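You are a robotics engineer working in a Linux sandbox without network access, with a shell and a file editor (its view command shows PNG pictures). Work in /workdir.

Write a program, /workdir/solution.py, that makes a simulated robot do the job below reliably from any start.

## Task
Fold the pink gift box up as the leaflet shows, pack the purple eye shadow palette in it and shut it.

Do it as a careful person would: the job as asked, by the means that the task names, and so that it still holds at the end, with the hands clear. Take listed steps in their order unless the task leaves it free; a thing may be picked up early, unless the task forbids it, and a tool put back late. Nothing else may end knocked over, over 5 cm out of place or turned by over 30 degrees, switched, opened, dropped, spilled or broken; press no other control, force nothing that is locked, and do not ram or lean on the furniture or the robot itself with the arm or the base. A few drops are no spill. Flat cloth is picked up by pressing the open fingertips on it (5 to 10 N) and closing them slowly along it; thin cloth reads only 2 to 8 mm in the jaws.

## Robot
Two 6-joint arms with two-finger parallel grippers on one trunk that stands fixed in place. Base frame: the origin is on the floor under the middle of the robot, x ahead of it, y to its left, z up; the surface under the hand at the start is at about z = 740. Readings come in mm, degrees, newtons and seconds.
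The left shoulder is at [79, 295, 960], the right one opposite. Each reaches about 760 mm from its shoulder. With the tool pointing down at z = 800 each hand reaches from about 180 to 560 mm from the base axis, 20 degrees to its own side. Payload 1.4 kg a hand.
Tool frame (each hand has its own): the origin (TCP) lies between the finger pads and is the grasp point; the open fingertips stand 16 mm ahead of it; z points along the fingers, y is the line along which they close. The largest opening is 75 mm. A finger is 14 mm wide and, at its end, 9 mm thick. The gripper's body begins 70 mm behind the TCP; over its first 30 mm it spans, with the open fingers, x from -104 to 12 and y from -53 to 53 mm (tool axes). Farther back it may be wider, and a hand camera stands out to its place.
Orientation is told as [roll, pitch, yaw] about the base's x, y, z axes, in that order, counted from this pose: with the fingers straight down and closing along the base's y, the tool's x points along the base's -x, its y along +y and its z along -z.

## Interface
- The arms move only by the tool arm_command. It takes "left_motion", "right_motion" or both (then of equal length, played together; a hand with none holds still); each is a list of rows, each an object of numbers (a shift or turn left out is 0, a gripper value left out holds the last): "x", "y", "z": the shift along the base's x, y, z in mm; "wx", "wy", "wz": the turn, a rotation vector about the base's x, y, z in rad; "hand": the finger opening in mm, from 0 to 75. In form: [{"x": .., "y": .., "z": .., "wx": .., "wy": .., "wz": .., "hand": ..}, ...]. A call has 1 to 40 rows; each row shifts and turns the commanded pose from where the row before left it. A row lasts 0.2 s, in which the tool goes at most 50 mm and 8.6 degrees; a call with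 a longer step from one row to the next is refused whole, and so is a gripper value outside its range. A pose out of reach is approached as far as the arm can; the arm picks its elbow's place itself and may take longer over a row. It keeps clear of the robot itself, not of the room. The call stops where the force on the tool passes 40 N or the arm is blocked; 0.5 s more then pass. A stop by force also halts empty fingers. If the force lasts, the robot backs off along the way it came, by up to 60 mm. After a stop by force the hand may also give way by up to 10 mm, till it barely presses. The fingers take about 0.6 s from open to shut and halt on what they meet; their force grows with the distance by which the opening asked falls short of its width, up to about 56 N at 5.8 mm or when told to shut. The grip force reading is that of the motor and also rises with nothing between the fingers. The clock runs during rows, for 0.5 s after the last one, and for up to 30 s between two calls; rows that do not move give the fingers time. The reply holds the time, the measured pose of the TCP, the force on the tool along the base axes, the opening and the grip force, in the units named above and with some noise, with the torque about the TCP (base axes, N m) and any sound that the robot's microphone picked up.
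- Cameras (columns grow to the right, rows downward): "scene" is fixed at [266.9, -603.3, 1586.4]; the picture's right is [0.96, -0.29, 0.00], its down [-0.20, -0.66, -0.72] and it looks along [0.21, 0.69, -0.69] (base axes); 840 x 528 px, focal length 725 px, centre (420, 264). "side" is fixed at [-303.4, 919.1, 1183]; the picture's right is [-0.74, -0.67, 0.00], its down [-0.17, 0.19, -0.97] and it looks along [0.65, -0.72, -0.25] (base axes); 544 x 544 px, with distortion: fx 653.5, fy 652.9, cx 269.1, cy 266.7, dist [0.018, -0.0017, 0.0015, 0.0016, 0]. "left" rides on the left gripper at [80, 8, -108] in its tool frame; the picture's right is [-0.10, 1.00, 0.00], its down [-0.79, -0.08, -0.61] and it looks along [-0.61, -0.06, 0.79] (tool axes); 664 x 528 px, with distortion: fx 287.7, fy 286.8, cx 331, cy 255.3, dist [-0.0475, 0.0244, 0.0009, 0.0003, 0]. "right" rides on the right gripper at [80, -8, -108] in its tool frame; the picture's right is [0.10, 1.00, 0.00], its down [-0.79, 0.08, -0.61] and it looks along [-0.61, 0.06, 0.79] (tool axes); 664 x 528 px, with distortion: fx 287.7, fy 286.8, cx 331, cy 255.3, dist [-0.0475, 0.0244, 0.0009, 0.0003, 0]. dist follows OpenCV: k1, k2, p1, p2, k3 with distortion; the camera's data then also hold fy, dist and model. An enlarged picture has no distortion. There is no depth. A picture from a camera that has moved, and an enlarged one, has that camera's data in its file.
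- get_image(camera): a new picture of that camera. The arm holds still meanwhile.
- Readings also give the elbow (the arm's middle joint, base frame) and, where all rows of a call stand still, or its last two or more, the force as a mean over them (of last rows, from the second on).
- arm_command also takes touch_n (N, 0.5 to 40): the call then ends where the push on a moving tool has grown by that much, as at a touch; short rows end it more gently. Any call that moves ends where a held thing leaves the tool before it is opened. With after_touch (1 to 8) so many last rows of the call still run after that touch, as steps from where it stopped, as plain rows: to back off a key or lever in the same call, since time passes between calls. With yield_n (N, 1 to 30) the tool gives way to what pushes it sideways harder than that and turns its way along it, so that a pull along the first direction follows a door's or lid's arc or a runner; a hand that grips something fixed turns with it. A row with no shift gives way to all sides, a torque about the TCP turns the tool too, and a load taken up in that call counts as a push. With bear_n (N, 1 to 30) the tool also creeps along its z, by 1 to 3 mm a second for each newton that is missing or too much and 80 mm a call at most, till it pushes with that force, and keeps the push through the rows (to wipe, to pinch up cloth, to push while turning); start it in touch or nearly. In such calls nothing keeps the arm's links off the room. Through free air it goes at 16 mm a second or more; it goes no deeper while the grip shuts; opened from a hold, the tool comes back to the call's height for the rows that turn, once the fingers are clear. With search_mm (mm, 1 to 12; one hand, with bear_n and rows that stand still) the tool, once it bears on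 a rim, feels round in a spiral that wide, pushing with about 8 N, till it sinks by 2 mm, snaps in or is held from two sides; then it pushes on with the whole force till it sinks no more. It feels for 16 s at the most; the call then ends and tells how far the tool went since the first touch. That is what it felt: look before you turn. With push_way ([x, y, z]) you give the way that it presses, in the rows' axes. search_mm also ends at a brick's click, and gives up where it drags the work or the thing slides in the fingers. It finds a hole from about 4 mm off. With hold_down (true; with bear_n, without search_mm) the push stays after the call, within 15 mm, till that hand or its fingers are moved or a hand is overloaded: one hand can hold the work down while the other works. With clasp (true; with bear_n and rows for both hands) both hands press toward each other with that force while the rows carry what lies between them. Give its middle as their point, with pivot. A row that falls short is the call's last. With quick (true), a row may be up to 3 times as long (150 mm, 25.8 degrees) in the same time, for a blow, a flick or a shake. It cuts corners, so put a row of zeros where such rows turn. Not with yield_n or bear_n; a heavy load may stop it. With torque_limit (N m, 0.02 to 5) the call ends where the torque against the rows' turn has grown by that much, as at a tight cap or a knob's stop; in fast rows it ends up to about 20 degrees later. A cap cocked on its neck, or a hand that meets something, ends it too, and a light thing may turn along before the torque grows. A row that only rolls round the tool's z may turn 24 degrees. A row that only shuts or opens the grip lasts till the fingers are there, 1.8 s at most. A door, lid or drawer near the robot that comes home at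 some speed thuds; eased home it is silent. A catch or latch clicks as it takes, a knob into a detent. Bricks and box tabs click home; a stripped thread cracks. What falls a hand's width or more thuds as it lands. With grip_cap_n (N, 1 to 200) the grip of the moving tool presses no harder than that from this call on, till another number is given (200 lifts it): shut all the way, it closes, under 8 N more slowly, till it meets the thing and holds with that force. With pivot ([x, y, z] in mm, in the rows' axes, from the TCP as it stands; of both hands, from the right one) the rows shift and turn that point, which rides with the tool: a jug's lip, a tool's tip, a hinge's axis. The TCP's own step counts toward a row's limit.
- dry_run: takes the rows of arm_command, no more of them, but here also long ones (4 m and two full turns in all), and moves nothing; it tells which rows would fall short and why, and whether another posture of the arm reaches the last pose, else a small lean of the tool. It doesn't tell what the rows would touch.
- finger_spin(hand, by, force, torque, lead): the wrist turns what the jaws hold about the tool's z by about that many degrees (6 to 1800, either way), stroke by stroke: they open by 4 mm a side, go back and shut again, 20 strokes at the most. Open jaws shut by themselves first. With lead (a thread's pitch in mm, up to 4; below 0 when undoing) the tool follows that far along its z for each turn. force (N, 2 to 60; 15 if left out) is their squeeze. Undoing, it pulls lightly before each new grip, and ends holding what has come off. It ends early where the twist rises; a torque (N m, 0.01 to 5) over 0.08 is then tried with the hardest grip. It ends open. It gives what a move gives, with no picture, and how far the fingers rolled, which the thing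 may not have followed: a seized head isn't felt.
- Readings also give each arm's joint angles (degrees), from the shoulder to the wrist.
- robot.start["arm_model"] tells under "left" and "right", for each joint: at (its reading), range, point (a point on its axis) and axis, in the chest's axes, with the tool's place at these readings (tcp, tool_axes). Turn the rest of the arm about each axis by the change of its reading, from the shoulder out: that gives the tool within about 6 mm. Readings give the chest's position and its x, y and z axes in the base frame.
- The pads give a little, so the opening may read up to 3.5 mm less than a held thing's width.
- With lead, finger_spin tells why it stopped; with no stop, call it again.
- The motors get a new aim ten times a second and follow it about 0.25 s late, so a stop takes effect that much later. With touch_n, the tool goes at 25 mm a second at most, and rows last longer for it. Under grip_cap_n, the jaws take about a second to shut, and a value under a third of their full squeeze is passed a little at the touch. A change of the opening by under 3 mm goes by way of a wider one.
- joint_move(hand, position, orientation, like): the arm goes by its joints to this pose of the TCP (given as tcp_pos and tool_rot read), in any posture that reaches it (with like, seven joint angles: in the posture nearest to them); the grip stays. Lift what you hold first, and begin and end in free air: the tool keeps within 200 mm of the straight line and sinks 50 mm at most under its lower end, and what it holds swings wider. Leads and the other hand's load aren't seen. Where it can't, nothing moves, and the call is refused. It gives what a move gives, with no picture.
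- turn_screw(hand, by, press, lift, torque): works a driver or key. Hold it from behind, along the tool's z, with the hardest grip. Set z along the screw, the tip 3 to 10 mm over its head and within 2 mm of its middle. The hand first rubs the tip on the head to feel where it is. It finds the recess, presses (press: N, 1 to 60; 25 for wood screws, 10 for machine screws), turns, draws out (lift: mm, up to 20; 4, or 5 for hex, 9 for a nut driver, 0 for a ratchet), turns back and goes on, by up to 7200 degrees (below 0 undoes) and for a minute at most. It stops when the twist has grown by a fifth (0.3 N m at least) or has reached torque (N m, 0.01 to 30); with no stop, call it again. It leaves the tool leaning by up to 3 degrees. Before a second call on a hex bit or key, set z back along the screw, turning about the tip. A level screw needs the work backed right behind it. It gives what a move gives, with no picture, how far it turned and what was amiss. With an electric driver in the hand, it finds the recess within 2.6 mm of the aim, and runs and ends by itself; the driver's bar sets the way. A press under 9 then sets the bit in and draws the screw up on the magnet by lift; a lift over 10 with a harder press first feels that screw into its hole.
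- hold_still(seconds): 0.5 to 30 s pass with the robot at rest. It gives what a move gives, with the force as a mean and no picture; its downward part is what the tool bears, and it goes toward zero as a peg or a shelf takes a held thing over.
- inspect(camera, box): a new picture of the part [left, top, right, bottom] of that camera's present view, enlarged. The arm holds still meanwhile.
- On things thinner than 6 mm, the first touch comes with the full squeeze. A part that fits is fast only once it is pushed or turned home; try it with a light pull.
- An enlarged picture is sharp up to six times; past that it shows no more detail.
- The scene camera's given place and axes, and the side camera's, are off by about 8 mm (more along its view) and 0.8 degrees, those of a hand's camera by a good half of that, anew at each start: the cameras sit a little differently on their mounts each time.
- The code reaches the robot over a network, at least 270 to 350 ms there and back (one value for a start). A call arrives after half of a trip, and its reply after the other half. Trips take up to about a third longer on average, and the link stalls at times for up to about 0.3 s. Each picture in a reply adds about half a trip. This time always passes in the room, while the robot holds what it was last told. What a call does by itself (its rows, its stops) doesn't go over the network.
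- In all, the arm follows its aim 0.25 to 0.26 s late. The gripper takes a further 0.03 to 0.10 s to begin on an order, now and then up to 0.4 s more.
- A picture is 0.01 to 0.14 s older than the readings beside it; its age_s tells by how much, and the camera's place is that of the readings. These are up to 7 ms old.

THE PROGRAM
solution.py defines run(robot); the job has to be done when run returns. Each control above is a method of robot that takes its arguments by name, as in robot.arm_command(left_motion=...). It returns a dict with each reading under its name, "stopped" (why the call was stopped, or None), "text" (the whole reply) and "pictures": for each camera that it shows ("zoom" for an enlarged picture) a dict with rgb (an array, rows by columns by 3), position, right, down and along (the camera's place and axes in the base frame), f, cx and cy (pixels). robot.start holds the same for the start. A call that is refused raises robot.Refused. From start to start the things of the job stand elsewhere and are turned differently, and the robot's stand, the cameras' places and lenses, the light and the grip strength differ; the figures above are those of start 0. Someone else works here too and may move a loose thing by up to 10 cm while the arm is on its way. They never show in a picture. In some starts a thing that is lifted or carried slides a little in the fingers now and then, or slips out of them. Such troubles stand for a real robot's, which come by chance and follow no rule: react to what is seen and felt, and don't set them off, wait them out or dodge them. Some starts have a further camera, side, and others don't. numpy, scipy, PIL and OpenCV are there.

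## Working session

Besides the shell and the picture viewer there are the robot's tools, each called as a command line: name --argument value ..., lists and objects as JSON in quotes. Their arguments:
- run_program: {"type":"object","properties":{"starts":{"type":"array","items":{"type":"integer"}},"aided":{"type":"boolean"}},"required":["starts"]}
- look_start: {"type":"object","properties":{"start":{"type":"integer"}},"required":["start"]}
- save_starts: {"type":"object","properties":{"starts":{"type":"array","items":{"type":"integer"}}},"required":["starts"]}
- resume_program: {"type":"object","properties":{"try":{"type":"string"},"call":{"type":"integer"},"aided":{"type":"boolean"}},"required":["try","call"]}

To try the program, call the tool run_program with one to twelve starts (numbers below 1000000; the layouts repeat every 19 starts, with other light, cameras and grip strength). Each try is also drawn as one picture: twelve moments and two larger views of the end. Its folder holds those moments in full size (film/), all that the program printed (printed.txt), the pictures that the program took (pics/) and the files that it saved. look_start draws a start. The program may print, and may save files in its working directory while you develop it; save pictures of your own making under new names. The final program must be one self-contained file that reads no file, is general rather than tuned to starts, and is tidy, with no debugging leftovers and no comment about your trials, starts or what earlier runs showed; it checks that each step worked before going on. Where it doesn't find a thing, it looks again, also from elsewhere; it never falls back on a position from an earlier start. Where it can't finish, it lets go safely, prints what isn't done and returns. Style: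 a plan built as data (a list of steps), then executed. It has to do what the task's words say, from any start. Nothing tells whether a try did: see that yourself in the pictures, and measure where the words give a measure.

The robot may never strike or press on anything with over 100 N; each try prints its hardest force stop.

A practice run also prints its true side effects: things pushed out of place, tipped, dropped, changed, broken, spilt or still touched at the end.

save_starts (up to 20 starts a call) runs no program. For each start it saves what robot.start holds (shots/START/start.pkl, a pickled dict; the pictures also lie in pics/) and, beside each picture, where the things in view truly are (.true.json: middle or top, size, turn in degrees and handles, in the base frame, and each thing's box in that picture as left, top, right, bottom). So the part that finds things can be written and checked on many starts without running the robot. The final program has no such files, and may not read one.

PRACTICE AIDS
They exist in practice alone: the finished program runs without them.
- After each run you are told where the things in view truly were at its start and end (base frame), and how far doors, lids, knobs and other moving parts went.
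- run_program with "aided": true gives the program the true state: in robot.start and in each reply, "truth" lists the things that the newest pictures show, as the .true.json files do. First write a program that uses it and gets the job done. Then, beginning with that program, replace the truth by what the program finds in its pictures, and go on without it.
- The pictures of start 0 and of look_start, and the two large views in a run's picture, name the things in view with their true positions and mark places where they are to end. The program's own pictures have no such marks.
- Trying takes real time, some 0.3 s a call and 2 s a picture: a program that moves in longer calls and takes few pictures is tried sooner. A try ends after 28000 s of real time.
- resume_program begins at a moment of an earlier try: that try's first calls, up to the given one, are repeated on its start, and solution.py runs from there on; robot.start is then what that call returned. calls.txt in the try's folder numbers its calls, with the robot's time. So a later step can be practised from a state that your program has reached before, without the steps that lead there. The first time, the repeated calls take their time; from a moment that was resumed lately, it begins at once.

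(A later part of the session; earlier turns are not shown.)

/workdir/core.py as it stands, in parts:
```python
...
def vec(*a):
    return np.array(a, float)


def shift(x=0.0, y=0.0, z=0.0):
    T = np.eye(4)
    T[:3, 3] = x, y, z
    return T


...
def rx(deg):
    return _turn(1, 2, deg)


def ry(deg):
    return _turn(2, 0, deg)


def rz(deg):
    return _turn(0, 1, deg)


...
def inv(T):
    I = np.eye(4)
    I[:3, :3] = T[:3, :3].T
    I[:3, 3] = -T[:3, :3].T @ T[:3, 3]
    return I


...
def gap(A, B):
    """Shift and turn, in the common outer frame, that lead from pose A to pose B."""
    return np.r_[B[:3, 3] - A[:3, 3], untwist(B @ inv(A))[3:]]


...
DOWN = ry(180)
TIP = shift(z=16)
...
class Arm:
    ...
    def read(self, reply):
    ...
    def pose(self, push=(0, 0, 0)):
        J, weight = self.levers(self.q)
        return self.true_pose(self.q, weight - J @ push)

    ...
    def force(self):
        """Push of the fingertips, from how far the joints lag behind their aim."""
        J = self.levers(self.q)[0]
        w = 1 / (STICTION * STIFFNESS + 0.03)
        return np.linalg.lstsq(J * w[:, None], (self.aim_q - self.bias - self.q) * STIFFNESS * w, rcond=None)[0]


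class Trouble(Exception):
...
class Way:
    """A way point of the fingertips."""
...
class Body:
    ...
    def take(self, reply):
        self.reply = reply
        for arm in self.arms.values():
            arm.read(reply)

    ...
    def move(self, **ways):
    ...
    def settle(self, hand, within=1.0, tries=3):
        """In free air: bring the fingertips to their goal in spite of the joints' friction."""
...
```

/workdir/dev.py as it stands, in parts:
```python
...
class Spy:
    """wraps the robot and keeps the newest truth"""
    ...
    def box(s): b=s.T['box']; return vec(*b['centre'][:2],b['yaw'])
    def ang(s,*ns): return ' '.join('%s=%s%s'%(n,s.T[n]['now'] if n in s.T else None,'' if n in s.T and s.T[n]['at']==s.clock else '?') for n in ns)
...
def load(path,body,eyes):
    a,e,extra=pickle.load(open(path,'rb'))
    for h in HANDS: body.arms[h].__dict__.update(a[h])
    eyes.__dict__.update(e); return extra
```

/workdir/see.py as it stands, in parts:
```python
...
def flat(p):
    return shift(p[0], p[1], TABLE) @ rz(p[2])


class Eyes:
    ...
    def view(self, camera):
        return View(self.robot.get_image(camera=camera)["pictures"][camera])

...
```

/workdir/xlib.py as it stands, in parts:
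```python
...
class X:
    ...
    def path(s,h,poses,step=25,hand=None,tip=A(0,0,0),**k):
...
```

```bash
cd /workdir && cat core.py
```

```text
import numpy as np, cv2, pickle, time
from scipy.spatial.transform import Rotation

HANDS = ("left", "right")
TABLE = 740.0


def vec(*a):
    return np.array(a, float)


def shift(x=0.0, y=0.0, z=0.0):
    T = np.eye(4)
    T[:3, 3] = x, y, z
    return T


def _turn(i, j, deg):
    T = np.eye(4)
    c, s = np.cos(np.radians(deg)), np.sin(np.radians(deg))
    T[i, i], T[i, j], T[j, i], T[j, j] = c, -s, s, c
    return T


def rx(deg):
    return _turn(1, 2, deg)


def ry(deg):
    return _turn(2, 0, deg)


def rz(deg):
    return _turn(0, 1, deg)


def twist(x):
    """Pose from a shift (mm) and a rotation vector (degrees)."""
    T = shift(*x[:3])
    T[:3, :3] = cv2.Rodrigues(np.radians(np.array(x[3:6], float)))[0]
    return T


def untwist(T):
    return np.r_[T[:3, 3], np.degrees(Rotation.from_matrix(T[:3, :3]).as_rotvec())]


def inv(T):
    I = np.eye(4)
    I[:3, :3] = T[:3, :3].T
    I[:3, 3] = -T[:3, :3].T @ T[:3, 3]
    return I


def apply(T, P):
    return np.asarray(P, float) @ T[:3, :3].T + T[:3, 3]


def gap(A, B):
    """Shift and turn, in the common outer frame, that lead from pose A to pose B."""
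    return np.r_[B[:3, 3] - A[:3, 3], untwist(B @ inv(A))[3:]]


def blend(A, B, u):
    d = gap(A, B) * u
    T = twist(np.r_[0, 0, 0, d[3:]]) @ A
    T[:3, 3] = A[:3, 3] + d[:3]
    return T


DOWN = ry(180)
TIP = shift(z=16)
LINKS = (20.0, 264.0, 252.2, 74.0)
ELBOW_BEND = 13.76
WRIST_TO_TIP = shift(44, 0, 166.3) @ TIP
Q_LOW, Q_HIGH = vec(-148, -88, 18, -88, -88, -118), vec(148, 118, 175, 88, 88, 118)
STIFFNESS = np.radians(vec(80, 80, 80, 10, 10, 10))
STICTION = vec(0.1, 0.3, 0.2, 0.2, 0.15, 0.15)
CAL_MEAN = np.r_[np.zeros(18), 0.05, 0.05, 0.15, 0.5, 0.5, 0.5]
CAL_SPREAD = np.r_[2, 2, 2, 4, 3, 4, 4, 4, 4, .5, .5, .5, 10, 10, 5, 1, 1, .5, .01, .08, .1, .2, .2, .01]


class Arm:
    def __init__(self, hand, start):
        self.hand, self.sign = hand, (-1 if hand == "left" else 1)
        self.root = shift(60, -300 * self.sign, 960)
        self.cal = CAL_MEAN.copy()
        along, right = vec(-0.609, 0.06 * self.sign, 0.791), vec(0.0975 * self.sign, 0.995, 0)
        along /= np.linalg.norm(along)
        right -= along * (right @ along)
        right /= np.linalg.norm(right)
        self.mount = shift(80, -8 * self.sign, -124)
        self.mount[:3, :3] = np.array([right, np.cross(along, right), along]).T
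        self.read(start)
        self.aim_q = self.q.copy()
        self.bias = np.zeros(6)
        self.drag = np.zeros(6)
        self.goal, self.push = self.pose(), np.zeros(3)
        self.opening = self.width

    def read(self, reply):
        h, j = self.hand, reply[self.hand + "_joint angles"]
        self.q = vec(self.sign * j[0], j[1], j[3], j[4], self.sign * (j[5] - 90), self.sign * j[6])
        r = reply[h + "_tool_rot"]
        q = self.solve(shift(*reply[h + "_tcp_pos"]) @ rz(r[2]) @ ry(r[1]) @ rx(r[0]) @ DOWN @ TIP)
        if q is not None and np.abs(q - self.q).max() < 0.5:
            self.q = (self.q + q) / 2
        self.width = reply[h + "_grip_width"]

    def chain(self, q):
        steps = (rz(q[0]), shift(LINKS[0]) @ ry(q[1]), shift(z=LINKS[1]) @ ry(q[2] - ELBOW_BEND),
                 shift(z=LINKS[2]) @ ry(q[3] + ELBOW_BEND), shift(z=LINKS[3]) @ rx(q[4]), rz(q[5]), WRIST_TO_TIP)
        frames = [self.root]
        for step in steps:
            frames.append(frames[-1] @ step)
        return np.array(frames[1:])

    def solve(self, T):
        w = (inv(self.root) @ T @ inv(WRIST_TO_TIP))[:3, 3]
        heading = np.degrees(np.arctan2(w[1], w[0]))
        M = (rz(-heading) @ T)[:3, :3]
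        pitch = np.arctan2(M[0, 2], M[2, 2]) % (2 * np.pi)
        r, z = np.hypot(w[0], w[1]) - LINKS[0] - LINKS[3] * np.sin(pitch), w[2] - LINKS[3] * np.cos(pitch)
        c = (r * r + z * z - LINKS[1] ** 2 - LINKS[2] ** 2) / (2 * LINKS[1] * LINKS[2])
        if abs(c) > 1:
            return None
        elbow = np.arccos(c)
        shoulder = np.arctan2(r, z) - np.arctan2(LINKS[2] * np.sin(elbow), LINKS[1] + LINKS[2] * c)
        q = np.degrees(vec(0, shoulder, elbow, pitch - shoulder - elbow, -np.arcsin(M[1, 2]), np.arctan2(M[1, 0], M[1, 1])))
        return q + vec(heading, 0, ELBOW_BEND, -ELBOW_BEND, 0, 0)

    def levers(self, q):
        """Joint torques (N m) for each newton at the fingertips, and those of the arm's weight."""
        C = self.chain(q)
        P, axes = C[:, :3, 3], C[np.arange(6), :3, [2, 1, 1, 1, 0, 2]]
        centres = np.array([(P[1] + P[2]) / 2, (P[2] + P[3]) / 2, (P[3] + P[4]) / 2, P[4], P[4] + 70 * axes[5]])
        weights = -9.81 * np.triu(np.ones((6, 6)))[:, 1:] * vec(1.2, 1.0, 0.45, 0.4, 0.6)
        arm = (weights[:, :, None] * (centres[None] - P[:6, None])).sum(1)
        return np.cross(axes, P[6] - P[:6]) / 1000, (axes[:, 0] * arm[:, 1] - axes[:, 1] * arm[:, 0]) / 1000

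    def _slip(self, cal):
        return self.root @ twist(cal[12:18]) @ inv(self.root)

    def true_pose(self, q, torque, cal=None):
        cal = self.cal if cal is None else cal
        return self._slip(cal) @ self.chain(q + cal[:6] + cal[18:] * torque)[6]

    def pose(self, push=(0, 0, 0)):
        J, weight = self.levers(self.q)
        return self.true_pose(self.q, weight - J @ push)

    def camera(self, cal=None):
        return self.mount @ twist((self.cal if cal is None else cal)[6:12])

    def plan(self, T, push):
        """Motor angles at which the fingertips truly are at T, and the aim that makes them push so."""
        q = self.solve(inv(self._slip(self.cal)) @ T)
        if q is None:
            return None, None
        J, weight = self.levers(q)
        q = q - self.cal[:6] - self.cal[18:] * (weight - J @ push)
        return q, q + J @ push / STIFFNESS

    def margin(self, T, push=(0, 0, 0)):
        q = self.plan(T, push)[1]
        return -99 if q is None else min((q - Q_LOW).min(), (Q_HIGH - q).min())

    def force(self):
        """Push of the fingertips, from how far the joints lag behind their aim."""
        J = self.levers(self.q)[0]
        w = 1 / (STICTION * STIFFNESS + 0.03)
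        return np.linalg.lstsq(J * w[:, None], (self.aim_q - self.bias - self.q) * STIFFNESS * w, rcond=None)[0]


class Trouble(Exception):
    pass


class Way:
    """A way point of the fingertips."""
    def __init__(self, T, push=(0, 0, 0), opening=None, speed=60):
        self.T, self.push, self.opening, self.speed = T, np.array(push, float), opening, speed


class Body:
    def __init__(self, robot):
        self.robot = robot
        self.arms = {h: Arm(h, robot.start) for h in HANDS}
        self.reply = robot.start
        self.heard = []

    def take(self, reply):
        self.reply = reply
        for arm in self.arms.values():
            arm.read(reply)

    def _track(self, arm, ways):
        out, T, push, opening = [], arm.goal, arm.push, arm.opening
        for way in ways:
            d = gap(T, way.T)
            end = opening if way.opening is None else way.opening
            n = int(np.ceil(max(1, np.linalg.norm(d[:3]) / (0.2 * way.speed), np.linalg.norm(d[3:]) / min(7, 0.07 * way.speed),
                                np.linalg.norm(way.push - push) / 2.5, abs(end - opening) / (0.4 * way.speed))))
            out += [(blend(T, way.T, u), push + u * (way.push - push), opening + u * (end - opening)) for u in np.arange(1, n + 1) / n]
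            T, push, opening = way.T, way.push, end
        return out

    def _rows(self, arm, track):
        rows, states = [], []
        last_q, aim, drag, opening = arm.plan(arm.goal, arm.push)[0], arm.aim_q, arm.drag, arm.opening
        for T, push, width in track:
            q, want = arm.plan(T, push)
            if q is None or (want < Q_LOW - 2).any() or (want > Q_HIGH - 1).any():
                raise Trouble("the %s arm cannot reach %s" % (arm.hand, T[:3, 3].round()))
            drag = np.clip(drag + (q - last_q), -STICTION, STICTION)
            want = want + drag + arm.bias
            d = gap(arm.chain(aim)[6] @ inv(TIP), arm.chain(want)[6] @ inv(TIP))
            row = dict(zip(("x", "y", "z", "wx", "wy", "wz"), map(float, np.r_[d[:3], np.radians(d[3:])])))
            if abs(width - opening) > 1e-6:
                row["hand"] = float(np.clip(width, 0, 75))
            rows.append(row)
            states.append((T, push, width, want, drag))
            last_q, aim, opening = q, want, width
        return rows, states

    def move(self, **ways):
        options = ways.pop("options", {})
        tracks = {h: self._track(self.arms[h], w) for h, w in ways.items()}
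        n = max(map(len, tracks.values()))
        plans = {h: self._rows(self.arms[h], t + t[-1:] * (n - len(t))) for h, t in tracks.items()}
        for i in range(0, n, 40):
            self.take(self.robot.arm_command(**{h + "_motion": rows[i:i + 40] for h, (rows, _) in plans.items()}, **options))
            extra = [l for l in self.reply["text"].split("\n") if not l.startswith(("left_", "right_", "chest", "clock"))]
            if extra:
                print("   NOTE", self.reply["clock"], extra)
            for h, (_, states) in plans.items():
                arm = self.arms[h]
                arm.goal, arm.push, arm.opening, arm.aim_q, arm.drag = states[min(i + 40, n) - 1]
            if self.reply["stopped"] or "short" in self.reply["text"]:
                raise Trouble("a move was stopped")

    def settle(self, hand, within=1.0, tries=3):
        """In free air: bring the fingertips to their goal in spite of the joints' friction."""
        arm = self.arms[hand]
        for _ in range(tries):
            if np.linalg.norm(gap(arm.pose(), arm.goal)[:3]) < within:
                break
            miss = arm.plan(arm.goal, arm.push)[0] - arm.q
            keep, arm.bias = arm.bias, arm.bias + miss
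            self.move(**{hand: [Way(arm.goal, arm.push)]})
            arm.bias = keep
```

```bash
cd /workdir && cat see.py dev.py solution.py
```

```text
from core import *
import vis
from vis import View, frames, fit, draw


def flat(p):
    return shift(p[0], p[1], TABLE) @ rz(p[2])


class Eyes:
    def __init__(self, body):
        self.body, self.robot = body, body.robot
        self.shots = []
        self.box = None

    def view(self, camera):
        return View(self.robot.get_image(camera=camera)["pictures"][camera])

    def survey(self, hand, loose=1.0):
        """Measure the hand camera's pose over the flat blank and keep it for the calibration."""
        arm, v, F = self.body.arms[hand], self.view(hand), frames({})
        guess = inv(flat(self.box)) @ arm.pose() @ arm.camera()
        model = lambda x: (F, [((guess @ twist(x))[:3, :3], (guess @ twist(x))[:3, 3])])
        x, info = fit([v], model, np.zeros(6), vec(15, 15, 15, 4, 4, 4), (40, 30, 15, 8, 4, 3) if loose else (15, 8, 4, 3))
        good = info["n"] > 60 and info["rms"] < 0.7
        if good:
            W = np.linalg.inv(np.linalg.cholesky(info["cov"] + np.diag(vec(.5, .5, .5, .15, .15, .15) ** 2)))
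            self.shots.append((hand, arm.q.copy(), arm.levers(arm.q)[1], guess @ twist(x), W))
        return good, x, info

    def calibrate(self):
        from scipy.optimize import least_squares
        arms, box0 = self.body.arms, self.box.copy()
        def split(x):
            return {h: CAL_MEAN + CAL_SPREAD * x[24 * i:24 * i + 24] for i, h in enumerate(HANDS)}, box0 + x[48:] * vec(20, 20, 5)
        def misses(x):
            cal, box = split(x)
            B = inv(flat(box))
            return [W @ untwist(inv(seen) @ B @ arms[h].true_pose(q, w, cal[h]) @ arms[h].camera(cal[h])) for h, q, w, seen, W in self.shots]
        x0 = np.r_[np.concatenate([(arms[h].cal - CAL_MEAN) / CAL_SPREAD for h in HANDS]), 0, 0, 0]
        r = least_squares(lambda x: np.concatenate(misses(x) + [x]), x0, max_nfev=6)
        cal, self.box = split(r.x)
        for h in HANDS:
            arm = arms[h]
            q = arm.plan(arm.goal, arm.push)[0]
            arm.cal = cal[h]
            arm.goal = arm.true_pose(q, arm.levers(q)[1])
        return np.array([np.linalg.norm(m) for m in misses(r.x)])
from see import *
np.set_printoptions(suppress=True,precision=1,linewidth=170)
SHORT={'pink gift box':'box','purple eye shadow palette':'pal','left side':'sideL','right side':'sideR','left front ear':'fearL','right front ear':'fearR','left back ear':'bearL','right back ear':'bearR','front wall':'front','wall top':'top','inner wall':'inner','back wall':'back','lid':'lid','lid flap':'flap','left lid wing':'wingL','right lid wing':'wingR'}
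class Spy:
    """wraps the robot and keeps the newest truth"""
    def __init__(s,robot): s._r=robot; s.start=robot.start; s.Refused=robot.Refused; s.T={}; s.clock=0; s.note(robot.start)
    def note(s,r):
        s.clock=r.get('clock',s.clock)
        for t in r.get('truth',[]):
            n=SHORT.get(t['name']) or SHORT.get(t['name'].replace('pink gift box ',''))
            if n: s.T[n]=dict(t,at=s.clock)
    def __getattr__(s,n):
        def f(**k):
            r=getattr(s._r,n)(**k); s.note(r); s.calls=getattr(s,'calls',0)+1 if 'calls' in s.__dict__ else 1; return r
        return f
    def box(s): b=s.T['box']; return vec(*b['centre'][:2],b['yaw'])
    def ang(s,*ns): return ' '.join('%s=%s%s'%(n,s.T[n]['now'] if n in s.T else None,'' if n in s.T and s.T[n]['at']==s.clock else '?') for n in ns)
PARK={'left':shift(270,330,930)@DOWN,'right':shift(270,-330,930)@DOWN}
def quick_cal(body,eyes,n=8):
    rs=np.random.RandomState(1); c=apply(flat(eyes.box),[0,30,0])
    body.move(**{h:[Way(PARK[h],speed=180)] for h in HANDS})
    for h in HANDS:
        arm=body.arms[h]; P=[]
        while len(P)<n:
            T=shift(*np.clip(c[:2]+rs.uniform(-70,70,2),[280,-100],[450,250]),rs.uniform(780,850))@rx(rs.uniform(-30,30))@ry(rs.uniform(-25,10))@rz(rs.uniform(-110,110))@DOWN
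            cam=(T@arm.mount)[:3,3]
            if arm.margin(T)>10 and cam[2]>840 and cam[0]>230: P.append(T)
        P.sort(key=lambda T:arm.solve(T)[5])
        for T in P:
            body.move(**{h:[Way(T,speed=180,opening=75)]}); eyes.survey(h)
        body.move(**{h:[Way(PARK[h],speed=180)]})
    print('cal',eyes.calibrate().max().round(1),len(eyes.shots),eyes.box)
def save(name,body,eyes,extra=None):
    pickle.dump(({h:body.arms[h].__dict__ for h in HANDS},{k:v for k,v in eyes.__dict__.items() if k not in('body','robot')},extra),open(name+'.pkl','wb'))
    print('SAVED',name,'after call',body.robot.calls)
def load(path,body,eyes):
    a,e,extra=pickle.load(open(path,'rb'))
    for h in HANDS: body.arms[h].__dict__.update(a[h])
    eyes.__dict__.update(e); return extra
import sys; sys.path.insert(0,'/workdir')
from dev import *
def run(robot):
    robot=Spy(robot); body=Body(robot); eyes=Eyes(body); eyes.box=robot.box()
    quick_cal(body,eyes); print(robot.box()); save('cal',body,eyes)
    B=flat(eyes.box); Rb=B[:3,:3]; L,R=body.arms['left'],body.arms['right']
    def show(tag):
        T=inv(B)@R.pose(R.push); print(tag,T[:3,3],'tilt %.1f'%np.degrees(np.arcsin(-T[0,2])),'F',Rb.T@R.force(),robot.ang('sideR','sideL'),robot.box())
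    HL=lambda x,y,z:B@shift(x,y,z)@ry(-25)@rz(90)@DOWN
    body.move(left=[Way(HL(-40,0,60),speed=150,opening=0),Way(HL(-40,0,6)),Way(HL(-40,0,6),(0,0,-14))])
    # closed gripper; leading face 8 mm from the middle
    HR=lambda x,y,z,t=0:B@shift(x+8,y,z)@ry(t)@rx(12)@rz(90)@DOWN
    f=lambda x,z:Rb@vec(x,0,z)
    body.move(right=[Way(HR(128,0,60),speed=150,opening=0),Way(HR(128,0,8))]); body.settle('right'); show('above')
    body.move(right=[Way(HR(128,0,1.5),f(0,-2),speed=20)]); show('down')
    body.move(right=[Way(HR(119.5,0,1.5),f(-2,-2),speed=20),Way(HR(119.5,0,1.5),f(-6,-1),speed=20)]); show('in')
    for a in (0,3,6,10,20,30):
        body.move(right=[Way(HR(76.5+43*np.cos(np.radians(a)),0,1.5+43*np.sin(np.radians(a))),f(-6+a/6,1),speed=20)]); show('up%d'%a)
    eyes.view('right')
    if robot.T['sideR']['now']>10:
      for u,z in ((96,18),(77,25),(62,25),(50,18)):
        body.move(right=[Way(HR(u,0,z,15),f(-1,0),speed=40)]); show('fold')
        body.move(right=[Way(HR(u+10,0,max(z,25),15)),Way(HR(125,0,15,15))]); show(' free')
        body.take(robot.hold_still(seconds=2)); show(' free')
      eyes.view('right'); body.take(robot.hold_still(seconds=10)); show(' free')
```

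```bash
cd /workdir && cat vis.py && cat mont.py && cat shots/0/pics/000_scene.true.json | head -c 6000
```

```text
import numpy as np, cv2
from scipy.optimize import least_squares
from xlib import *
ZB,ZT=0.7,2.3
def rv(w):
    return cv2.Rodrigues(np.asarray(w,float))[0]
def sym(*pts): return list(pts)+[(-x,y) for x,y in pts[::-1]]
def _panels():
    P={'base':(None,(0,0),(1,0),sym((76.5,-56.6),(76.5,56.6))),
       'front':('base',(0,-56.6),(-1,0),sym((77.8,-99.7),(77.8,-60.5),(76.5,-56.6))),
       'top':('front',(0,-99.7),(-1,0),sym((74,-106.3),(74,-99.7))),
       'inner':('top',(0,-106.3),(-1,0),sym((70.7,-146.9),(74,-106.3))),
       'back':('base',(0,56.6),(1,0),sym((76.5,56.6),(76.5,99.4))),
       'lid':('back',(0,99.4),(1,0),sym((72.3,99.4),(72.3,202.5))),
       'flap':('lid',(0,202.5),(1,0),sym((67,202.5),(55.2,236.7)))}
    for s,n in((1,'R'),(-1,'L')):
        m=lambda pts:[(s*x,y) for x,y in pts][::s]
        P['side'+n]=('base',(s*76.5,0),(0,-s),m([(76.5,-53.2),(119.5,-53.2),(119.5,53.2),(76.5,53.2)]))
        P['fear'+n]=('side'+n,(0,-53.2),(-1,0),m([(79.7,-108.8),(107.7,-108.8),(118,-89),(118,-53.2),(79.7,-53.2)]))
        P['bear'+n]=('side'+n,(0,53.2),(1,0),m([(79.7,53.2),(118,53.2),(118,83),(107.3,103.2),(79.7,103.2)]))
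        P['wing'+n]=('lid',(s*72,0),(0,-s),m([(72,105.5),(78,106.5),(86.3,112.3),(97,125),(107,143.7),(107,181.8),(72,195)]))
        P['tab'+n]=('inner',(0,0),(1,0),m([(26,-149.9),(58,-149.9),(59.5,-146.9),(24.5,-146.9)]))
    return P
PANELS=_panels(); NAMES=list(PANELS)
SLOTS=[[(s*24,-52),(s*60.3,-52),(s*60.3,-47.8),(s*24,-47.8)][::s] for s in(1,-1)]
def frames(ang):
    """4x4 pose of each panel in the box's frame"""
    F={}
    for n,(par,pt,ax,_) in PANELS.items():
        T=np.eye(4); a=ang.get(n,0.)
        if a:
            R=rv(np.radians(a)*A(ax[0],ax[1],0)); o=A(pt[0],pt[1],1.5); T[:3,:3]=R; T[:3,3]=o-R@o
        F[n]=T if par is None else F[par]@T
    return np.array([F[n] for n in NAMES])
def _planes(poly):
    p=np.array(poly,float); d=np.roll(p,-1,0)-p; n=np.c_[d[:,1],-d[:,0]]/np.linalg.norm(d,axis=1)[:,None]
    return np.vstack([np.c_[n,0*n[:,0]],[0,0,1],[0,0,-1]]),np.r_[(n*p).sum(1),ZT,-ZB]
PLANES=[_planes(PANELS[n][3]) for n in NAMES]
def cast(F,o,d):
    """first panel hit by rays o+t*d (box frame): distance, panel, face"""
    best=np.full(len(d),np.inf); who=np.full(len(d),-1); face=who.copy()
    for i,(N,c) in enumerate(PLANES):
        R,t=F[i,:3,:3],F[i,:3,3]; ol=(o-t)@R; den=d@(R@N.T); num=c-N@ol
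        den=np.where(np.abs(den)<1e-9,1e-9,den); tt=num/den
        ent=np.where(den<0,tt,-np.inf); tin=ent.max(1); tout=np.where(den>0,tt,np.inf).min(1)
        hit=(tin<tout)&(tin>0)&(tin<best)
        if i==0:
            q=ol+(d@R)*np.where(hit,tin,0)[:,None]; q2=ol+(d@R)*np.where(hit,tout,0)[:,None]
            ins=lambda q:(np.abs(np.abs(q[:,0])-42.15)<18.15)&(np.abs(q[:,1]+49.9)<2.1)
            hit&=~(ins(q)&ins(q2))
        best[hit]=tin[hit]; who[hit]=i; face[hit]=ent.argmax(1)[hit]
    return best,who,face
def _samples(step=5):
    out=[]
    for i,n in enumerate(NAMES):
        for poly in [PANELS[n][3]]+(SLOTS if i==0 else []):
            p=np.array(poly,float)
            for a,b in zip(p,np.roll(p,-1,0)):
                L=np.linalg.norm(b-a); k=max(1,int(round(L/step)))
                for u in (np.arange(k)+.5)/k:
                    for z in(ZB,ZT): out.append((i,*(a+u*(b-a)),z,*((b-a)/L),0))
    out=np.array(out); return out[:,0].astype(int),out[:,1:4],out[:,4:]
SP,SX,SD=_samples()
class View:
    def __init__(s,pic):
        s.f=A(pic['f'],pic.get('fy',pic['f'])); s.c=A(pic['cx'],pic['cy']); im=pic['rgb']
        if 'dist' in pic:
            K=np.array([[s.f[0],0,s.c[0]],[0,s.f[1],s.c[1]],[0,0,1]]); im=cv2.undistort(im,K,np.array(pic['dist'],float))
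        s.rgb=im; s.R=np.array([pic['right'],pic['down'],pic['along']],float).T; s.p=A(*pic['position'])
        u,_,vt=np.linalg.svd(s.R); s.R=u@vt
        b=cv2.GaussianBlur(im.astype(np.float32),(0,0),0.7); L=np.log(b+6); s.L=L
        s.g=L[...,0]+L[...,2]-2*L[...,1]; s.rb=L[...,0]-L[...,2]; s.v=b.max(2)
        S=np.clip((s.g-0.14)/0.2,-1,1); dark=np.clip((s.v-45)/25,0,1)
        s.S=np.where(S>0,S*np.clip((s.rb-0.02)/0.08,0,1)*np.maximum(dark,np.clip((s.g-0.25)/0.1,0,1)),S*np.clip((s.v-60)/25,0,1)).astype(np.float32)
    def proj(s,Pc): return s.c+s.f*Pc[...,:2]/Pc[...,2:]
    def rays(s,uv):
        d=np.c_[(uv-s.c)/s.f,np.ones(len(uv))]; return d/np.linalg.norm(d,axis=1)[:,None]
def samp(M,uv): return cv2.remap(M,uv[...,0].astype(np.float32),uv[...,1].astype(np.float32),cv2.INTER_LINEAR,borderValue=0)
def to_cam(F,R,p,idx,X): return (np.einsum('nij,nj->ni',F[idx,:3,:3],X)+F[idx,:3,3]-p)@R
def outline(v,F,R,p):
    """sample points on the outline of the box as seen by a camera at (R,p) in the box frame"""
    Pc=to_cam(F,R,p,SP,SX); k=np.where(Pc[:,2]>15)[0]; uv=v.proj(Pc[k]); h,w=v.S.shape
    ok=(uv[:,0]>4)&(uv[:,1]>4)&(uv[:,0]<w-5)&(uv[:,1]<h-5); k,uv=k[ok],uv[ok]
    t=v.proj(to_cam(F,R,p,SP[k],SX[k]+SD[k]*0.1))-uv; t/=np.linalg.norm(t,axis=1)[:,None]+1e-9; n=np.c_[t[:,1],-t[:,0]]
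    hit=lambda e:cast(F,p,v.rays(uv+e*n)@R.T)[1]>=0
    a,b=hit(0.15),hit(-0.15); n[a]*=-1; ok=(a!=b)&~hit(3)&hit(-3)
    return k[ok],uv[ok],n[ok]
def match(v,uv,n,reach):
    e=np.arange(-reach-3,reach+3.1,0.5); prof=samp(v.S,uv[:,None]+e[None,:,None]*n[:,None])
    cs=np.c_[np.zeros(len(uv)),np.cumsum(prof,1)]; j=np.arange(6,len(e)-6)
    ins=(cs[:,j]-cs[:,j-6])/6; out=(cs[:,j+7]-cs[:,j+1])/6
    sc=np.where((ins>0.35)&(out<-0.35),ins-out-0.3*np.abs(e[j])/reach,-9); b=sc.argmax(1); ok=sc.max(1)>0
    r=np.arange(len(uv)); w=prof[r[:,None],j[b][:,None]+np.arange(-5,6)]; hi=w[:,:3].max(1,keepdims=True); lo=w[:,-3:].min(1,keepdims=True)
    off=e[j[b]]-2.75+0.5*np.clip((w-lo)/(hi-lo+1e-6),0,1).sum(1)
    return ok,off
def fit(views,model,x0,sig,reaches=(30,15,8,4,3),mean=None):
    """model(x) -> (panel frames, [(R,p) of each view in the box frame])"""
    x=np.array(x0,float); mean=x.copy() if mean is None else mean; sig=np.array(sig,float)
    for reach in reaches:
        F,cams=model(x); C=[]; tot=0
        for v,(R,p) in zip(views,cams):
            k,uv,n=outline(v,F,R,p); tot+=len(k)
            if len(k): ok,off=match(v,uv,n,reach); C.append((k[ok],n[ok],((uv*n).sum(1)+off)[ok]))
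            else: C.append((k,n,np.zeros(0)))
        def res(x):
            F,cams=model(x)
            return np.concatenate([(v.proj(to_cam(F,R,p,SP[k],SX[k]))*n).sum(1)-t for v,(R,p),(k,n,t) in zip(views,cams,C)])
        for it in range(4):
            r=res(x); J=np.array([(res(x+np.eye(len(x))[i]*sig[i]*1e-3)-r)*1e3 for i in range(len(x))]).T
            c=max(0.8,reach/(2+2*it)); w=1/(1+(r/c)**2)/max(1.5,c)**2
            H=J.T@(J*w[:,None])+np.eye(len(x)); x=x-sig*np.linalg.solve(H,J.T@(w*r)+(x-mean)/sig)
    r=res(x)
    return x,dict(n=len(r),tot=tot,rms=float(np.sqrt(np.mean(np.minimum(r*r,4)))) if len(r) else 9,sd=sig*np.sqrt(np.diag(np.linalg.inv(H))),cov=np.linalg.inv(H)*np.outer(sig,sig),C=C,r=r)
def draw(v,F,R,p,scale=1):
    im=cv2.resize(np.ascontiguousarray(v.rgb[...,::-1]),None,fx=scale,fy=scale,interpolation=cv2.INTER_CUBIC)
    Pc=to_cam(F,R,p,SP,SX); k=Pc[:,2]>15; Pc=Pc[k]; d=np.linalg.norm(Pc,axis=1); t,_,_=cast(F,p,(Pc/d[:,None])@R.T)
    for u in v.proj(Pc[t>d-1.0]):
        if np.abs(u).max()<3000: cv2.circle(im,tuple(np.round((u+.5)*scale-.5).astype(int)),1,(0,255,0),-1)
    return im
import sys,cv2,numpy as np,glob
def mont(files,cols,w,out,crop=None,gamma=1.0):
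    ims=[]
    for f in files:
        im=cv2.imread(f)
        if crop: im=im[crop[1]:crop[3],crop[0]:crop[2]]
        if gamma!=1: im=(255*(im/255.)**gamma).astype(np.uint8)
        h=int(w*im.shape[0]/im.shape[1]); im=cv2.resize(im,(w,h),interpolation=cv2.INTER_AREA)
        cv2.putText(im,f.split('/')[-1][:-4],(3,14),0,0.45,(0,255,0),1); ims.append(im)
    H=max(i.shape[0] for i in ims); ims=[np.pad(i,((0,H-i.shape[0]),(0,0),(0,0))) for i in ims]
    while len(ims)%cols: ims.append(ims[0]*0)
    cv2.imwrite(out,np.vstack([np.hstack(ims[i:i+cols]) for i in range(0,len(ims),cols)]))
if __name__=='__main__':
    g=1.0
    a=sys.argv[1:]
    if a[0].startswith('g'): g=float(a.pop(0)[1:])
    mont(a[2:],int(a[0]),int(a[1]),'/tmp/m.png',gamma=g)
{"time_s": 0.0, "things": [{"name": "pink gift box", "centre": [512.0, 181.0, 741.0], "size": [153.0, 113.0, 3.0], "yaw": 116.0, "tilt": 0, "foot_top_z": [740.0, 743.0], "box": [365, 251, 482, 336]}, {"name": "purple eye shadow palette", "centre": [484.0, -55.0, 749.0], "size": [96.0, 54.0, 18.0], "yaw": 96.0, "tilt": 0, "foot_top_z": [740.0, 758.0], "box": [423, 374, 487, 446]}, {"name": "pink gift box inside", "top": [511.0, 180.0, 743.0], "size": [126.0, 76.0], "yaw": 116.0}, {"name": "folded lilac t-shirt", "centre": [469.0, -334.0, 769.0], "size": [286.0, 372.0, 20.0], "yaw": -89.0, "tilt": 0, "foot_top_z": [760.0, 779.0], "box": [493, 462, 637, 528]}, {"name": "pink gift box right lid wing", "centre": [336.0, 191.0, 741.0], "handles": [[322.0, 197.0, 741.0]], "moves": "turns", "axis": [0.9, 0.44, 0.0], "pivot": [345.0, 179.0, 741.0], "now": 0.0, "shut_open": [90.0, 0.0], "box": [292, 296, 343, 328]}, {"name": "folded lilac t-shirt", "centre": [486.0, -329.0, 749.0], "size": [286.0, 372.0, 20.0], "yaw": -91.0, "tilt": 0, "foot_top_z":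 [736.0, 762.0], "box": [594, 473, 638, 528]}, {"name": "pink gift box right back ear", "centre": [399.0, 235.0, 741.0], "handles": [[385.0, 223.0, 741.0]], "moves": "turns", "axis": [-0.44, 0.9, 0.0], "pivot": [421.0, 246.0, 741.0], "now": 0.0, "shut_open": [90.0, 0.0], "box": [331, 269, 366, 296]}, {"name": "pink gift box lid", "centre": [377.0, 114.0, 741.0], "moves": "turns", "axis": [-0.44, 0.9, 0.0], "pivot": [423.0, 137.0, 741.0], "now": -0.0, "shut_open": [90.0, 0.0], "box": [294, 297, 407, 387]}, {"name": "pink gift box back wall", "centre": [442.0, 146.0, 741.0], "moves": "turns", "axis": [-0.44, 0.9, 0.0], "pivot": [461.0, 156.0, 741.0], "now": -0.0, "shut_open": [90.0, 0.0], "box": [345, 283, 430, 351]}, {"name": "pink gift box lid flap", "centre": [315.0, 84.0, 741.0], "handles": [[306.0, 79.0, 741.0]], "moves": "turns", "axis": [-0.44, 0.9, 0.0], "pivot": [331.0, 91.0, 741.0], "now": 0.0, "shut_open": [90.0, 0.0], "box": [282, 332, 352, 393]}, {"name": "pink gift box right side", "centre": [469.0, 269.0, 741.0], "moves": "turns", "axis": [0.9, 0.44, 0.0], "pivot": [478.0, 250.0, 741.0], "now": -0.0, "shut_open": [90.0, 0.0], "box": [350, 239, 415, 282]}, {"name": "pink gift box left lid wing", "centre": [413.0, 35.0, 741.0], "handles": [[409.0, 20.0, 741.0]], "moves": "turns", "axis": [-0.9, -0.44, 0.0], "pivot": [408.0, 50.0, 741.0], "now": 0.0, "shut_open": [90.0, 0.0], "box": [358, 350, 408, 394]}, {"name": "pink gift box right front ear", "centre": [541.0, 305.0, 741.0], "handles": [[561.0, 310.0, 741.0]], "moves": "turns", "axis": [0.44, -0.9, 0.0], "pivot": [516.0, 293.0, 741.0], "now": -0.0, "shut_open": [90.0, 0.0], "box": [399, 228, 437, 251]}, {"name": "pink gift box left back ear", "centre": [486.0, 59.0, 741.0], "handles": [[466.0, 59.0, 741.0]],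 "moves": "turns", "axis": [-0.44, 0.9, 0.0], "pivot": [508.0, 69.0, 741.0], "now": 0.0, "shut_open": [90.0, 0.0], "box": [409, 335, 450, 364]}, {"name": "pink gift box front wall", "centre": [582.0, 216.0, 741.0], "moves": "turns", "axis": [0.44, -0.9, 0.0], "pivot": [563.0, 206.0, 741.0], "now": -0.0, "shut_open": [90.0, 0.0], "box": [417, 239, 500, 299]}, {"name": "pink gift box left side", "centre": [556.0, 93.0, 741.0], "moves": "turns", "axis": [-0.9, -0.44, 0.0], "pivot": [546.0, 113.0, 741.0], "now": -0.0, "shut_open": [90.0, 0.0], "box": [432, 299, 500, 351]}]}
```

```bash
cd /workdir && ls runs runs/008_start7 pics start0/pics; cat runs/008_start7/printed.txt | grep -v NOTE | tail -30; cat runs/008_start7/calls.txt | tail -25
```

```text
pics:

runs:
002_start0
003_start1
004_start9
005_start7
006_start7
007_start14
007_start5
008_start7

runs/008_start7:
cal.pkl
calls.txt
film
film.png
pics
printed.txt
solution.py

start0/pics:
000_left.json
000_left.png
000_right.json
000_right.png
000_scene.json
000_scene.png
000_side.json
000_side.png
cal 2.6 16 [367.4 192.7 -94.9]
[373. 186. -96.]
SAVED cal after call 35
above [135.6   0.4   7.9] tilt -0.0 F [-0.1  0.  -0.3] sideR=0.0 sideL=0.0 [373. 186. -96.]
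down [138.9  -2.3  -0.4] tilt -0.6 F [-0.2  0.1 -2.3] sideR=0.0 sideL=0.0 [373. 186. -96.]
in [126.4  -2.2  -1.1] tilt 0.2 F [-5.8  0.2  0. ] sideR=0.0 sideL=0.0 [373. 186. -96.]
up0 [126.4  -1.5  -0.6] tilt 0.4 F [-5.8  0.   2.2] sideR=0.7 sideL=0.0 [373. 186. -96.]
up3 [126.3  -1.9   2.5] tilt 0.3 F [-5.1 -0.   2.5] sideR=4.8 sideL=0.0 [373. 186. -96.]
up6 [125.7  -1.5   3.5] tilt 0.5 F [-4.5 -0.1  3.4] sideR=5.7 sideL=0.1 [373. 186. -96.]
up10 [125.2  -1.4   6.1] tilt 0.3 F [-3.9 -0.1  3.3] sideR=9.0 sideL=0.1 [373. 186. -96.]
up20 [103.1   6.3  28.3] tilt 4.6 F [-0.4 -0.4  0.2] sideR=-0.0 sideL=0.3 [373. 187. -96.]
up30 [111.1   1.7  30.5] tilt 2.2 F [ 0.1 -0.   0.7] sideR=-0.0 sideL=0.3 [373. 187. -96.]
24 44.1 s get_image
25 46.5 s arm_command
26 46.9 s get_image
27 49.1 s arm_command
28 49.5 s get_image
29 52.1 s arm_command
30 52.5 s get_image
31 55.0 s arm_command
32 55.4 s get_image
33 57.4 s arm_command
34 57.8 s get_image
35 62.1 s arm_command
36 70.3 s arm_command
37 75.0 s arm_command
38 76.1 s arm_command
39 77.2 s arm_command
40 78.5 s arm_command
41 80.4 s arm_command
42 81.6 s arm_command
43 82.8 s arm_command
44 83.8 s arm_command
45 84.9 s arm_command
46 86.4 s arm_command
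47 87.7 s arm_command
48 88.1 s get_image
```

View /workdir/start0/pics/000_scene.png

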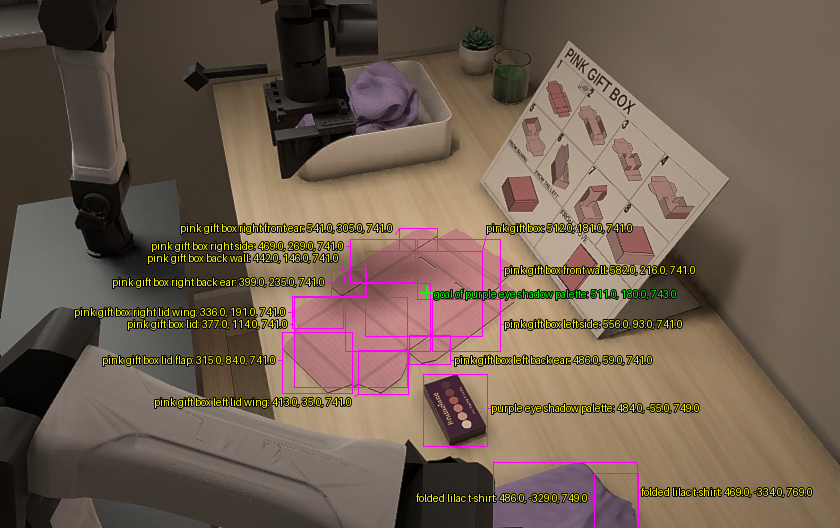

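```bash
cd /workdir && python3 - <<'E'
s=open('core.py').read()
s=s.replace('''if not l.startswith(("left_", "right_", "chest", "clock"))]''','''if not l.startswith(("left_", "right_", "chest", "clock")) and "joints allow" not in l]''')
open('core.py','w').write(s)
E
cat > solution.py <<'E'
import sys; sys.path.insert(0,'/workdir')
from dev import *
def run(robot):
    robot=Spy(robot); body=Body(robot); eyes=Eyes(body); load('/workdir/runs/008_start7/cal.pkl',body,eyes); eyes.view('scene')
    B=flat(eyes.box); Rb=B[:3,:3]; L,R=body.arms['left'],body.arms['right']
    def show(tag):
        T=inv(B)@R.pose(R.push); print(tag,T[:3,3],'tilt %.1f'%np.degrees(np.arcsin(-T[0,2])),'F',Rb.T@R.force(),robot.ang('sideR','sideL','fearR'),robot.box())
    HL=lambda x,y,z:B@shift(x,y,z)@ry(-25)@rz(90)@DOWN
    body.move(left=[Way(HL(-40,0,60),speed=150,opening=0),Way(HL(-40,0,6)),Way(HL(-40,0,6),(0,0,-18))])
    HR=lambda x,y,z,t=0:B@shift(x+8,y,z)@ry(t)@rx(12)@rz(90)@DOWN
    f=lambda x,z:Rb@vec(x,0,z)
    body.move(right=[Way(HR(128,0,60),speed=150,opening=0),Way(HR(128,0,8))]); body.settle('right'); show('above')
    body.move(right=[Way(HR(128,0,1.5),f(0,-2),speed=20),Way(HR(119.5,0,0),f(-2,-2),speed=20),Way(HR(119.5,0,0),f(-10,-1),speed=20)]); show('in')
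    for a,n,u in ((0,10,2),(5,10,2),(10,10,2),(20,9,1),(30,7,0),(45,4,0)):
        body.move(right=[Way(HR(76.5+43*np.cos(np.radians(a)),0,43*np.sin(np.radians(a))*(1-a/150)),f(-n,u),speed=20)]); show('up%d'%a)
    eyes.view('right')
    if robot.T['sideR']['now']>10:
      for u,z in ((96,22),(77,28),(62,28),(50,22),(42,12)):
        body.move(right=[Way(HR(u,0,z,15),f(-2,0),speed=40)]); show('fold')
        body.move(right=[Way(HR(u+10,0,max(z,25),15)),Way(HR(125,0,15,15))]); show(' free')
      body.take(robot.hold_still(seconds=10)); show(' free');eyes.view('right')
E
```

```text
(no output)
```

resume_program --try "008_start7" --call 35 --aided true

```text
start 7: the program crashed; ended at 79 s after 8 calls; force stops 0; side effects: gift box is still touched; picture: runs/009_start7/film.png
truly, at the start (base frame, mm): pink gift box middle [373.0, 186.0, 741.0], turned -96.0 degrees; purple eye shadow palette middle [352.0, -36.0, 749.0], turned 166.0 degrees; pink gift box inside top [374.0, 186.0, 743.0], turned -96.0 degrees; pink gift box right front ear middle [283.0, 97.0, 741.0], turned to -0.0 degrees (shut 90.0, open 0.0); pink gift box right side middle [363.0, 88.0, 741.0], turned to -0.0 degrees (shut 90.0, open 0.0); pink gift box left front ear middle [303.0, 292.0, 741.0], turned to -0.0 degrees (shut 90.0, open 0.0); pink gift box front wall middle [295.0, 194.0, 741.0], turned to -0.0 degrees (shut 90.0, open 0.0); pink gift box wall top middle [270.0, 197.0, 741.0], turned to -0.0 degrees (shut 90.0, open 0.0); pink gift box left side middle [383.0, 284.0, 741.0], turned to -0.0 degrees (shut 90.0, open 0.0); pink gift box inner wall middle [246.0, 199.0, 741.0], turned to 0.0 degrees (shut 90.0, open 0.0); pink gift box right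 back ear middle [440.0, 81.0, 741.0], turned to 0.0 degrees (shut 90.0, open 0.0); pink gift box left back ear middle [460.0, 275.0, 741.0], turned to 0.0 degrees (shut 90.0, open 0.0); pink gift box back wall middle [451.0, 178.0, 741.0], turned to -0.0 degrees (shut 90.0, open 0.0); pink gift box right lid wing middle [517.0, 83.0, 741.0], turned to 0.0 degrees (shut 90.0, open 0.0); pink gift box left lid wing middle [535.0, 257.0, 741.0], turned to 0.0 degrees (shut 90.0, open 0.0); folded lilac t-shirt middle [369.0, -284.0, 769.0], turned -89.0 degrees
truly, at the end (base frame, mm): pink gift box middle [373.0, 187.0, 741.0], turned -96.0 degrees; purple eye shadow palette middle [352.0, -36.0, 749.0], turned 166.0 degrees; pink gift box inside top [375.0, 187.0, 743.0], turned -96.0 degrees; pink gift box right side middle [364.0, 89.0, 742.0], turned to 0.9 degrees (shut 90.0, open 0.0); pink gift box left side middle [383.0, 285.0, 742.0], turned to 0.1 degrees (shut 90.0, open 0.0); pink gift box right front ear middle [284.0, 97.0, 742.0], turned to -0.0 degrees (shut 90.0, open 0.0); pink gift box right back ear middle [441.0, 82.0, 742.0], turned to 0.0 degrees (shut 90.0, open 0.0); pink gift box left back ear middle [460.0, 277.0, 742.0], turned to 0.1 degrees (shut 90.0, open 0.0); pink gift box back wall middle [451.0, 180.0, 742.0], turned to 0.0 degrees (shut 90.0, open 0.0); pink gift box front wall middle [295.0, 195.0, 742.0], turned to 0.0 degrees (shut 90.0, open 0.0); pink gift box left front ear middle [303.0, 292.0, 742.0], turned to 0.0 degrees (shut 90.0, open 0.0); pink gift box wall top middle [270.0, 197.0, 742.0], turned to -0.0 degrees (shut 90.0, open 0.0); pink gift box inner wall middle [246.0, 199.0, 742.0], turned to -0.0 degrees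 (shut 90.0, open 0.0); pink gift box left lid wing middle [535.0, 259.0, 742.0], turned to -0.0 degrees (shut 90.0, open 0.0); pink gift box lid middle [524.0, 173.0, 742.0], turned to -0.0 degrees (shut 90.0, open 0.0); pink gift box right lid wing middle [518.0, 85.0, 742.0], turned to -0.0 degrees (shut 90.0, open 0.0)
truly, parts that move: pink gift box right front ear turns from 90 (shut) to 0 (open) degrees: -0 at the start, -0 to -0 on the way, -0 at the end; pink gift box right side turns from 90 (shut) to 0 (open) degrees: -0 at the start, -0 to 0.9 on the way, 0.9 at the end; pink gift box left front ear turns from 90 (shut) to 0 (open) degrees: -0 at the start, -0 to -0 on the way, 0 at the end; pink gift box front wall turns from 90 (shut) to 0 (open) degrees: -0 at the start, -0 to -0 on the way, 0 at the end; pink gift box wall top turns from 90 (shut) to 0 (open) degrees: -0 at the start, -0 to -0 on the way, -0 at the end; pink gift box left side turns from 90 (shut) to 0 (open) degrees: -0 at the start, -0 to 0.1 on the way, 0.1 at the end; pink gift box inner wall turns from 90 (shut) to 0 (open) degrees: 0 at the start, 0 to 0 on the way, -0 at the end; pink gift box right back ear turns from 90 (shut) to 0 (open) degrees: 0 at the start, 0 to 0 on the way, 0 at the end
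above [140.4  -1.8   3. ] tilt -0.5 F [-0.1 -0.3  0.5] sideR=0.0 sideL=0.1 fearR=-0.0 [373. 186. -96.]
in [126.   -2.8   0.1] tilt 0.4 F [-9.8  0.3 -0.4] sideR=0.7 sideL=0.1 fearR=-0.0 [373. 187. -96.]
   NOTE 78.6 ['stops so far: 1', 'stopped in row 2 (right hand): the arm was blocked (hand on something outside); the commanded pose is now the measured one']
Traceback (most recent call last):
  File "solution.py", line 15, in run
    body.move(right=[Way(HR(76.5+43*np.cos(np.radians(a)),0,43*np.sin(np.radians(a))*(1-a/150)),f(-n,u),speed=20)]); show('up%d'%a)
    ~~~~~~~~~^^^^^^^^^^^^^^^^^^^^^^^^^^^^^^^^^^^^^^^^^^^^^^^^^^^^^^^^^^^^^^^^^^^^^^^^^^^^^^^^^^^^^^^^^^^^^^^^^^^^^^
  File "/workdir/core.py", line 240, in move
    raise Trouble("a move was stopped")
core.Trouble: a move was stopped
```

```bash
cd /workdir && python3 - <<'E'
s=open('core.py').read()
s=s.replace('''            if self.reply["stopped"] or "short" in self.reply["text"]:
                raise Trouble("a move was stopped")
''','''            if self.reply["stopped"] or "short" in self.reply["text"]:
                for arm in self.arms.values():
                    arm.resync()
                return False
        return True
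''')
s=s.replace('''    def chain(self, q):''','''    def resync(self):
        self.aim_q, self.drag = self.q.copy(), np.zeros(6)
        self.goal, self.push = self.pose(), np.zeros(3)

    def chain(self, q):''')
open('core.py','w').write(s)
E
cat > solution.py <<'E'
import sys; sys.path.insert(0,'/workdir')
from dev import *
def run(robot):
    robot=Spy(robot); body=Body(robot); eyes=Eyes(body); load('/workdir/runs/008_start7/cal.pkl',body,eyes); eyes.view('scene')
    B=flat(eyes.box); Rb=B[:3,:3]; L,R=body.arms['left'],body.arms['right']
    def lag(a): g=gap(a.chain(a.q)[6]@inv(TIP),a.chain(a.aim_q)[6]@inv(TIP)); return '%.0fmm %.0fdeg q%.0f'%(np.linalg.norm(g[:3]),np.linalg.norm(g[3:]),np.abs(a.q-a.aim_q).max())
    def show(tag):
        T=inv(B)@R.pose(R.push); print(tag,T[:3,3],'tilt %.1f'%np.degrees(np.arcsin(-T[0,2])),'F',Rb.T@R.force(),lag(R),robot.ang('sideR','sideL','fearR'),robot.box())
    HL=lambda x,y,z:B@shift(x,y,z)@ry(-25)@rz(90)@DOWN
    body.move(left=[Way(HL(-40,0,60),speed=150,opening=0),Way(HL(-40,0,6)),Way(HL(-40,0,6),(0,0,-16))]); print(lag(L))
    HR=lambda x,y,z,t=0:B@shift(x+8,y,z)@ry(t)@rx(12)@rz(90)@DOWN
    f=lambda x,z:Rb@vec(x,0,z)
    body.move(right=[Way(HR(128,0,60),speed=150,opening=0),Way(HR(128,0,8))]); body.settle('right'); show('above')
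    body.move(right=[Way(HR(128,0,1.5),f(0,-2),speed=20),Way(HR(119.5,0,0),f(-2,-2),speed=20),Way(HR(119.5,0,0),f(-7,-1),speed=20)]); show('in')
    for a,n,u in ((0,7,2),(5,7,2),(10,7,2),(20,7,1.5),(30,6,1),(45,4,0)):
        body.move(right=[Way(HR(76.5+43*np.cos(np.radians(a)),0,43*np.sin(np.radians(a))*(1-a/150)),f(-n,u),speed=20)]); show('up%d'%a)
    eyes.view('right')
    if robot.T['sideR']['now']>10:
      for u,z in ((96,22),(77,28),(62,28),(50,22),(42,12)):
        body.move(right=[Way(HR(u,0,z,15),f(-2,0),speed=40)]); show('fold')
        body.move(right=[Way(HR(u+10,0,max(z,25),15)),Way(HR(125,0,15,15))]); show(' free')
      body.take(robot.hold_still(seconds=10)); show(' free');eyes.view('right')
E
```

```text
(no output)
```

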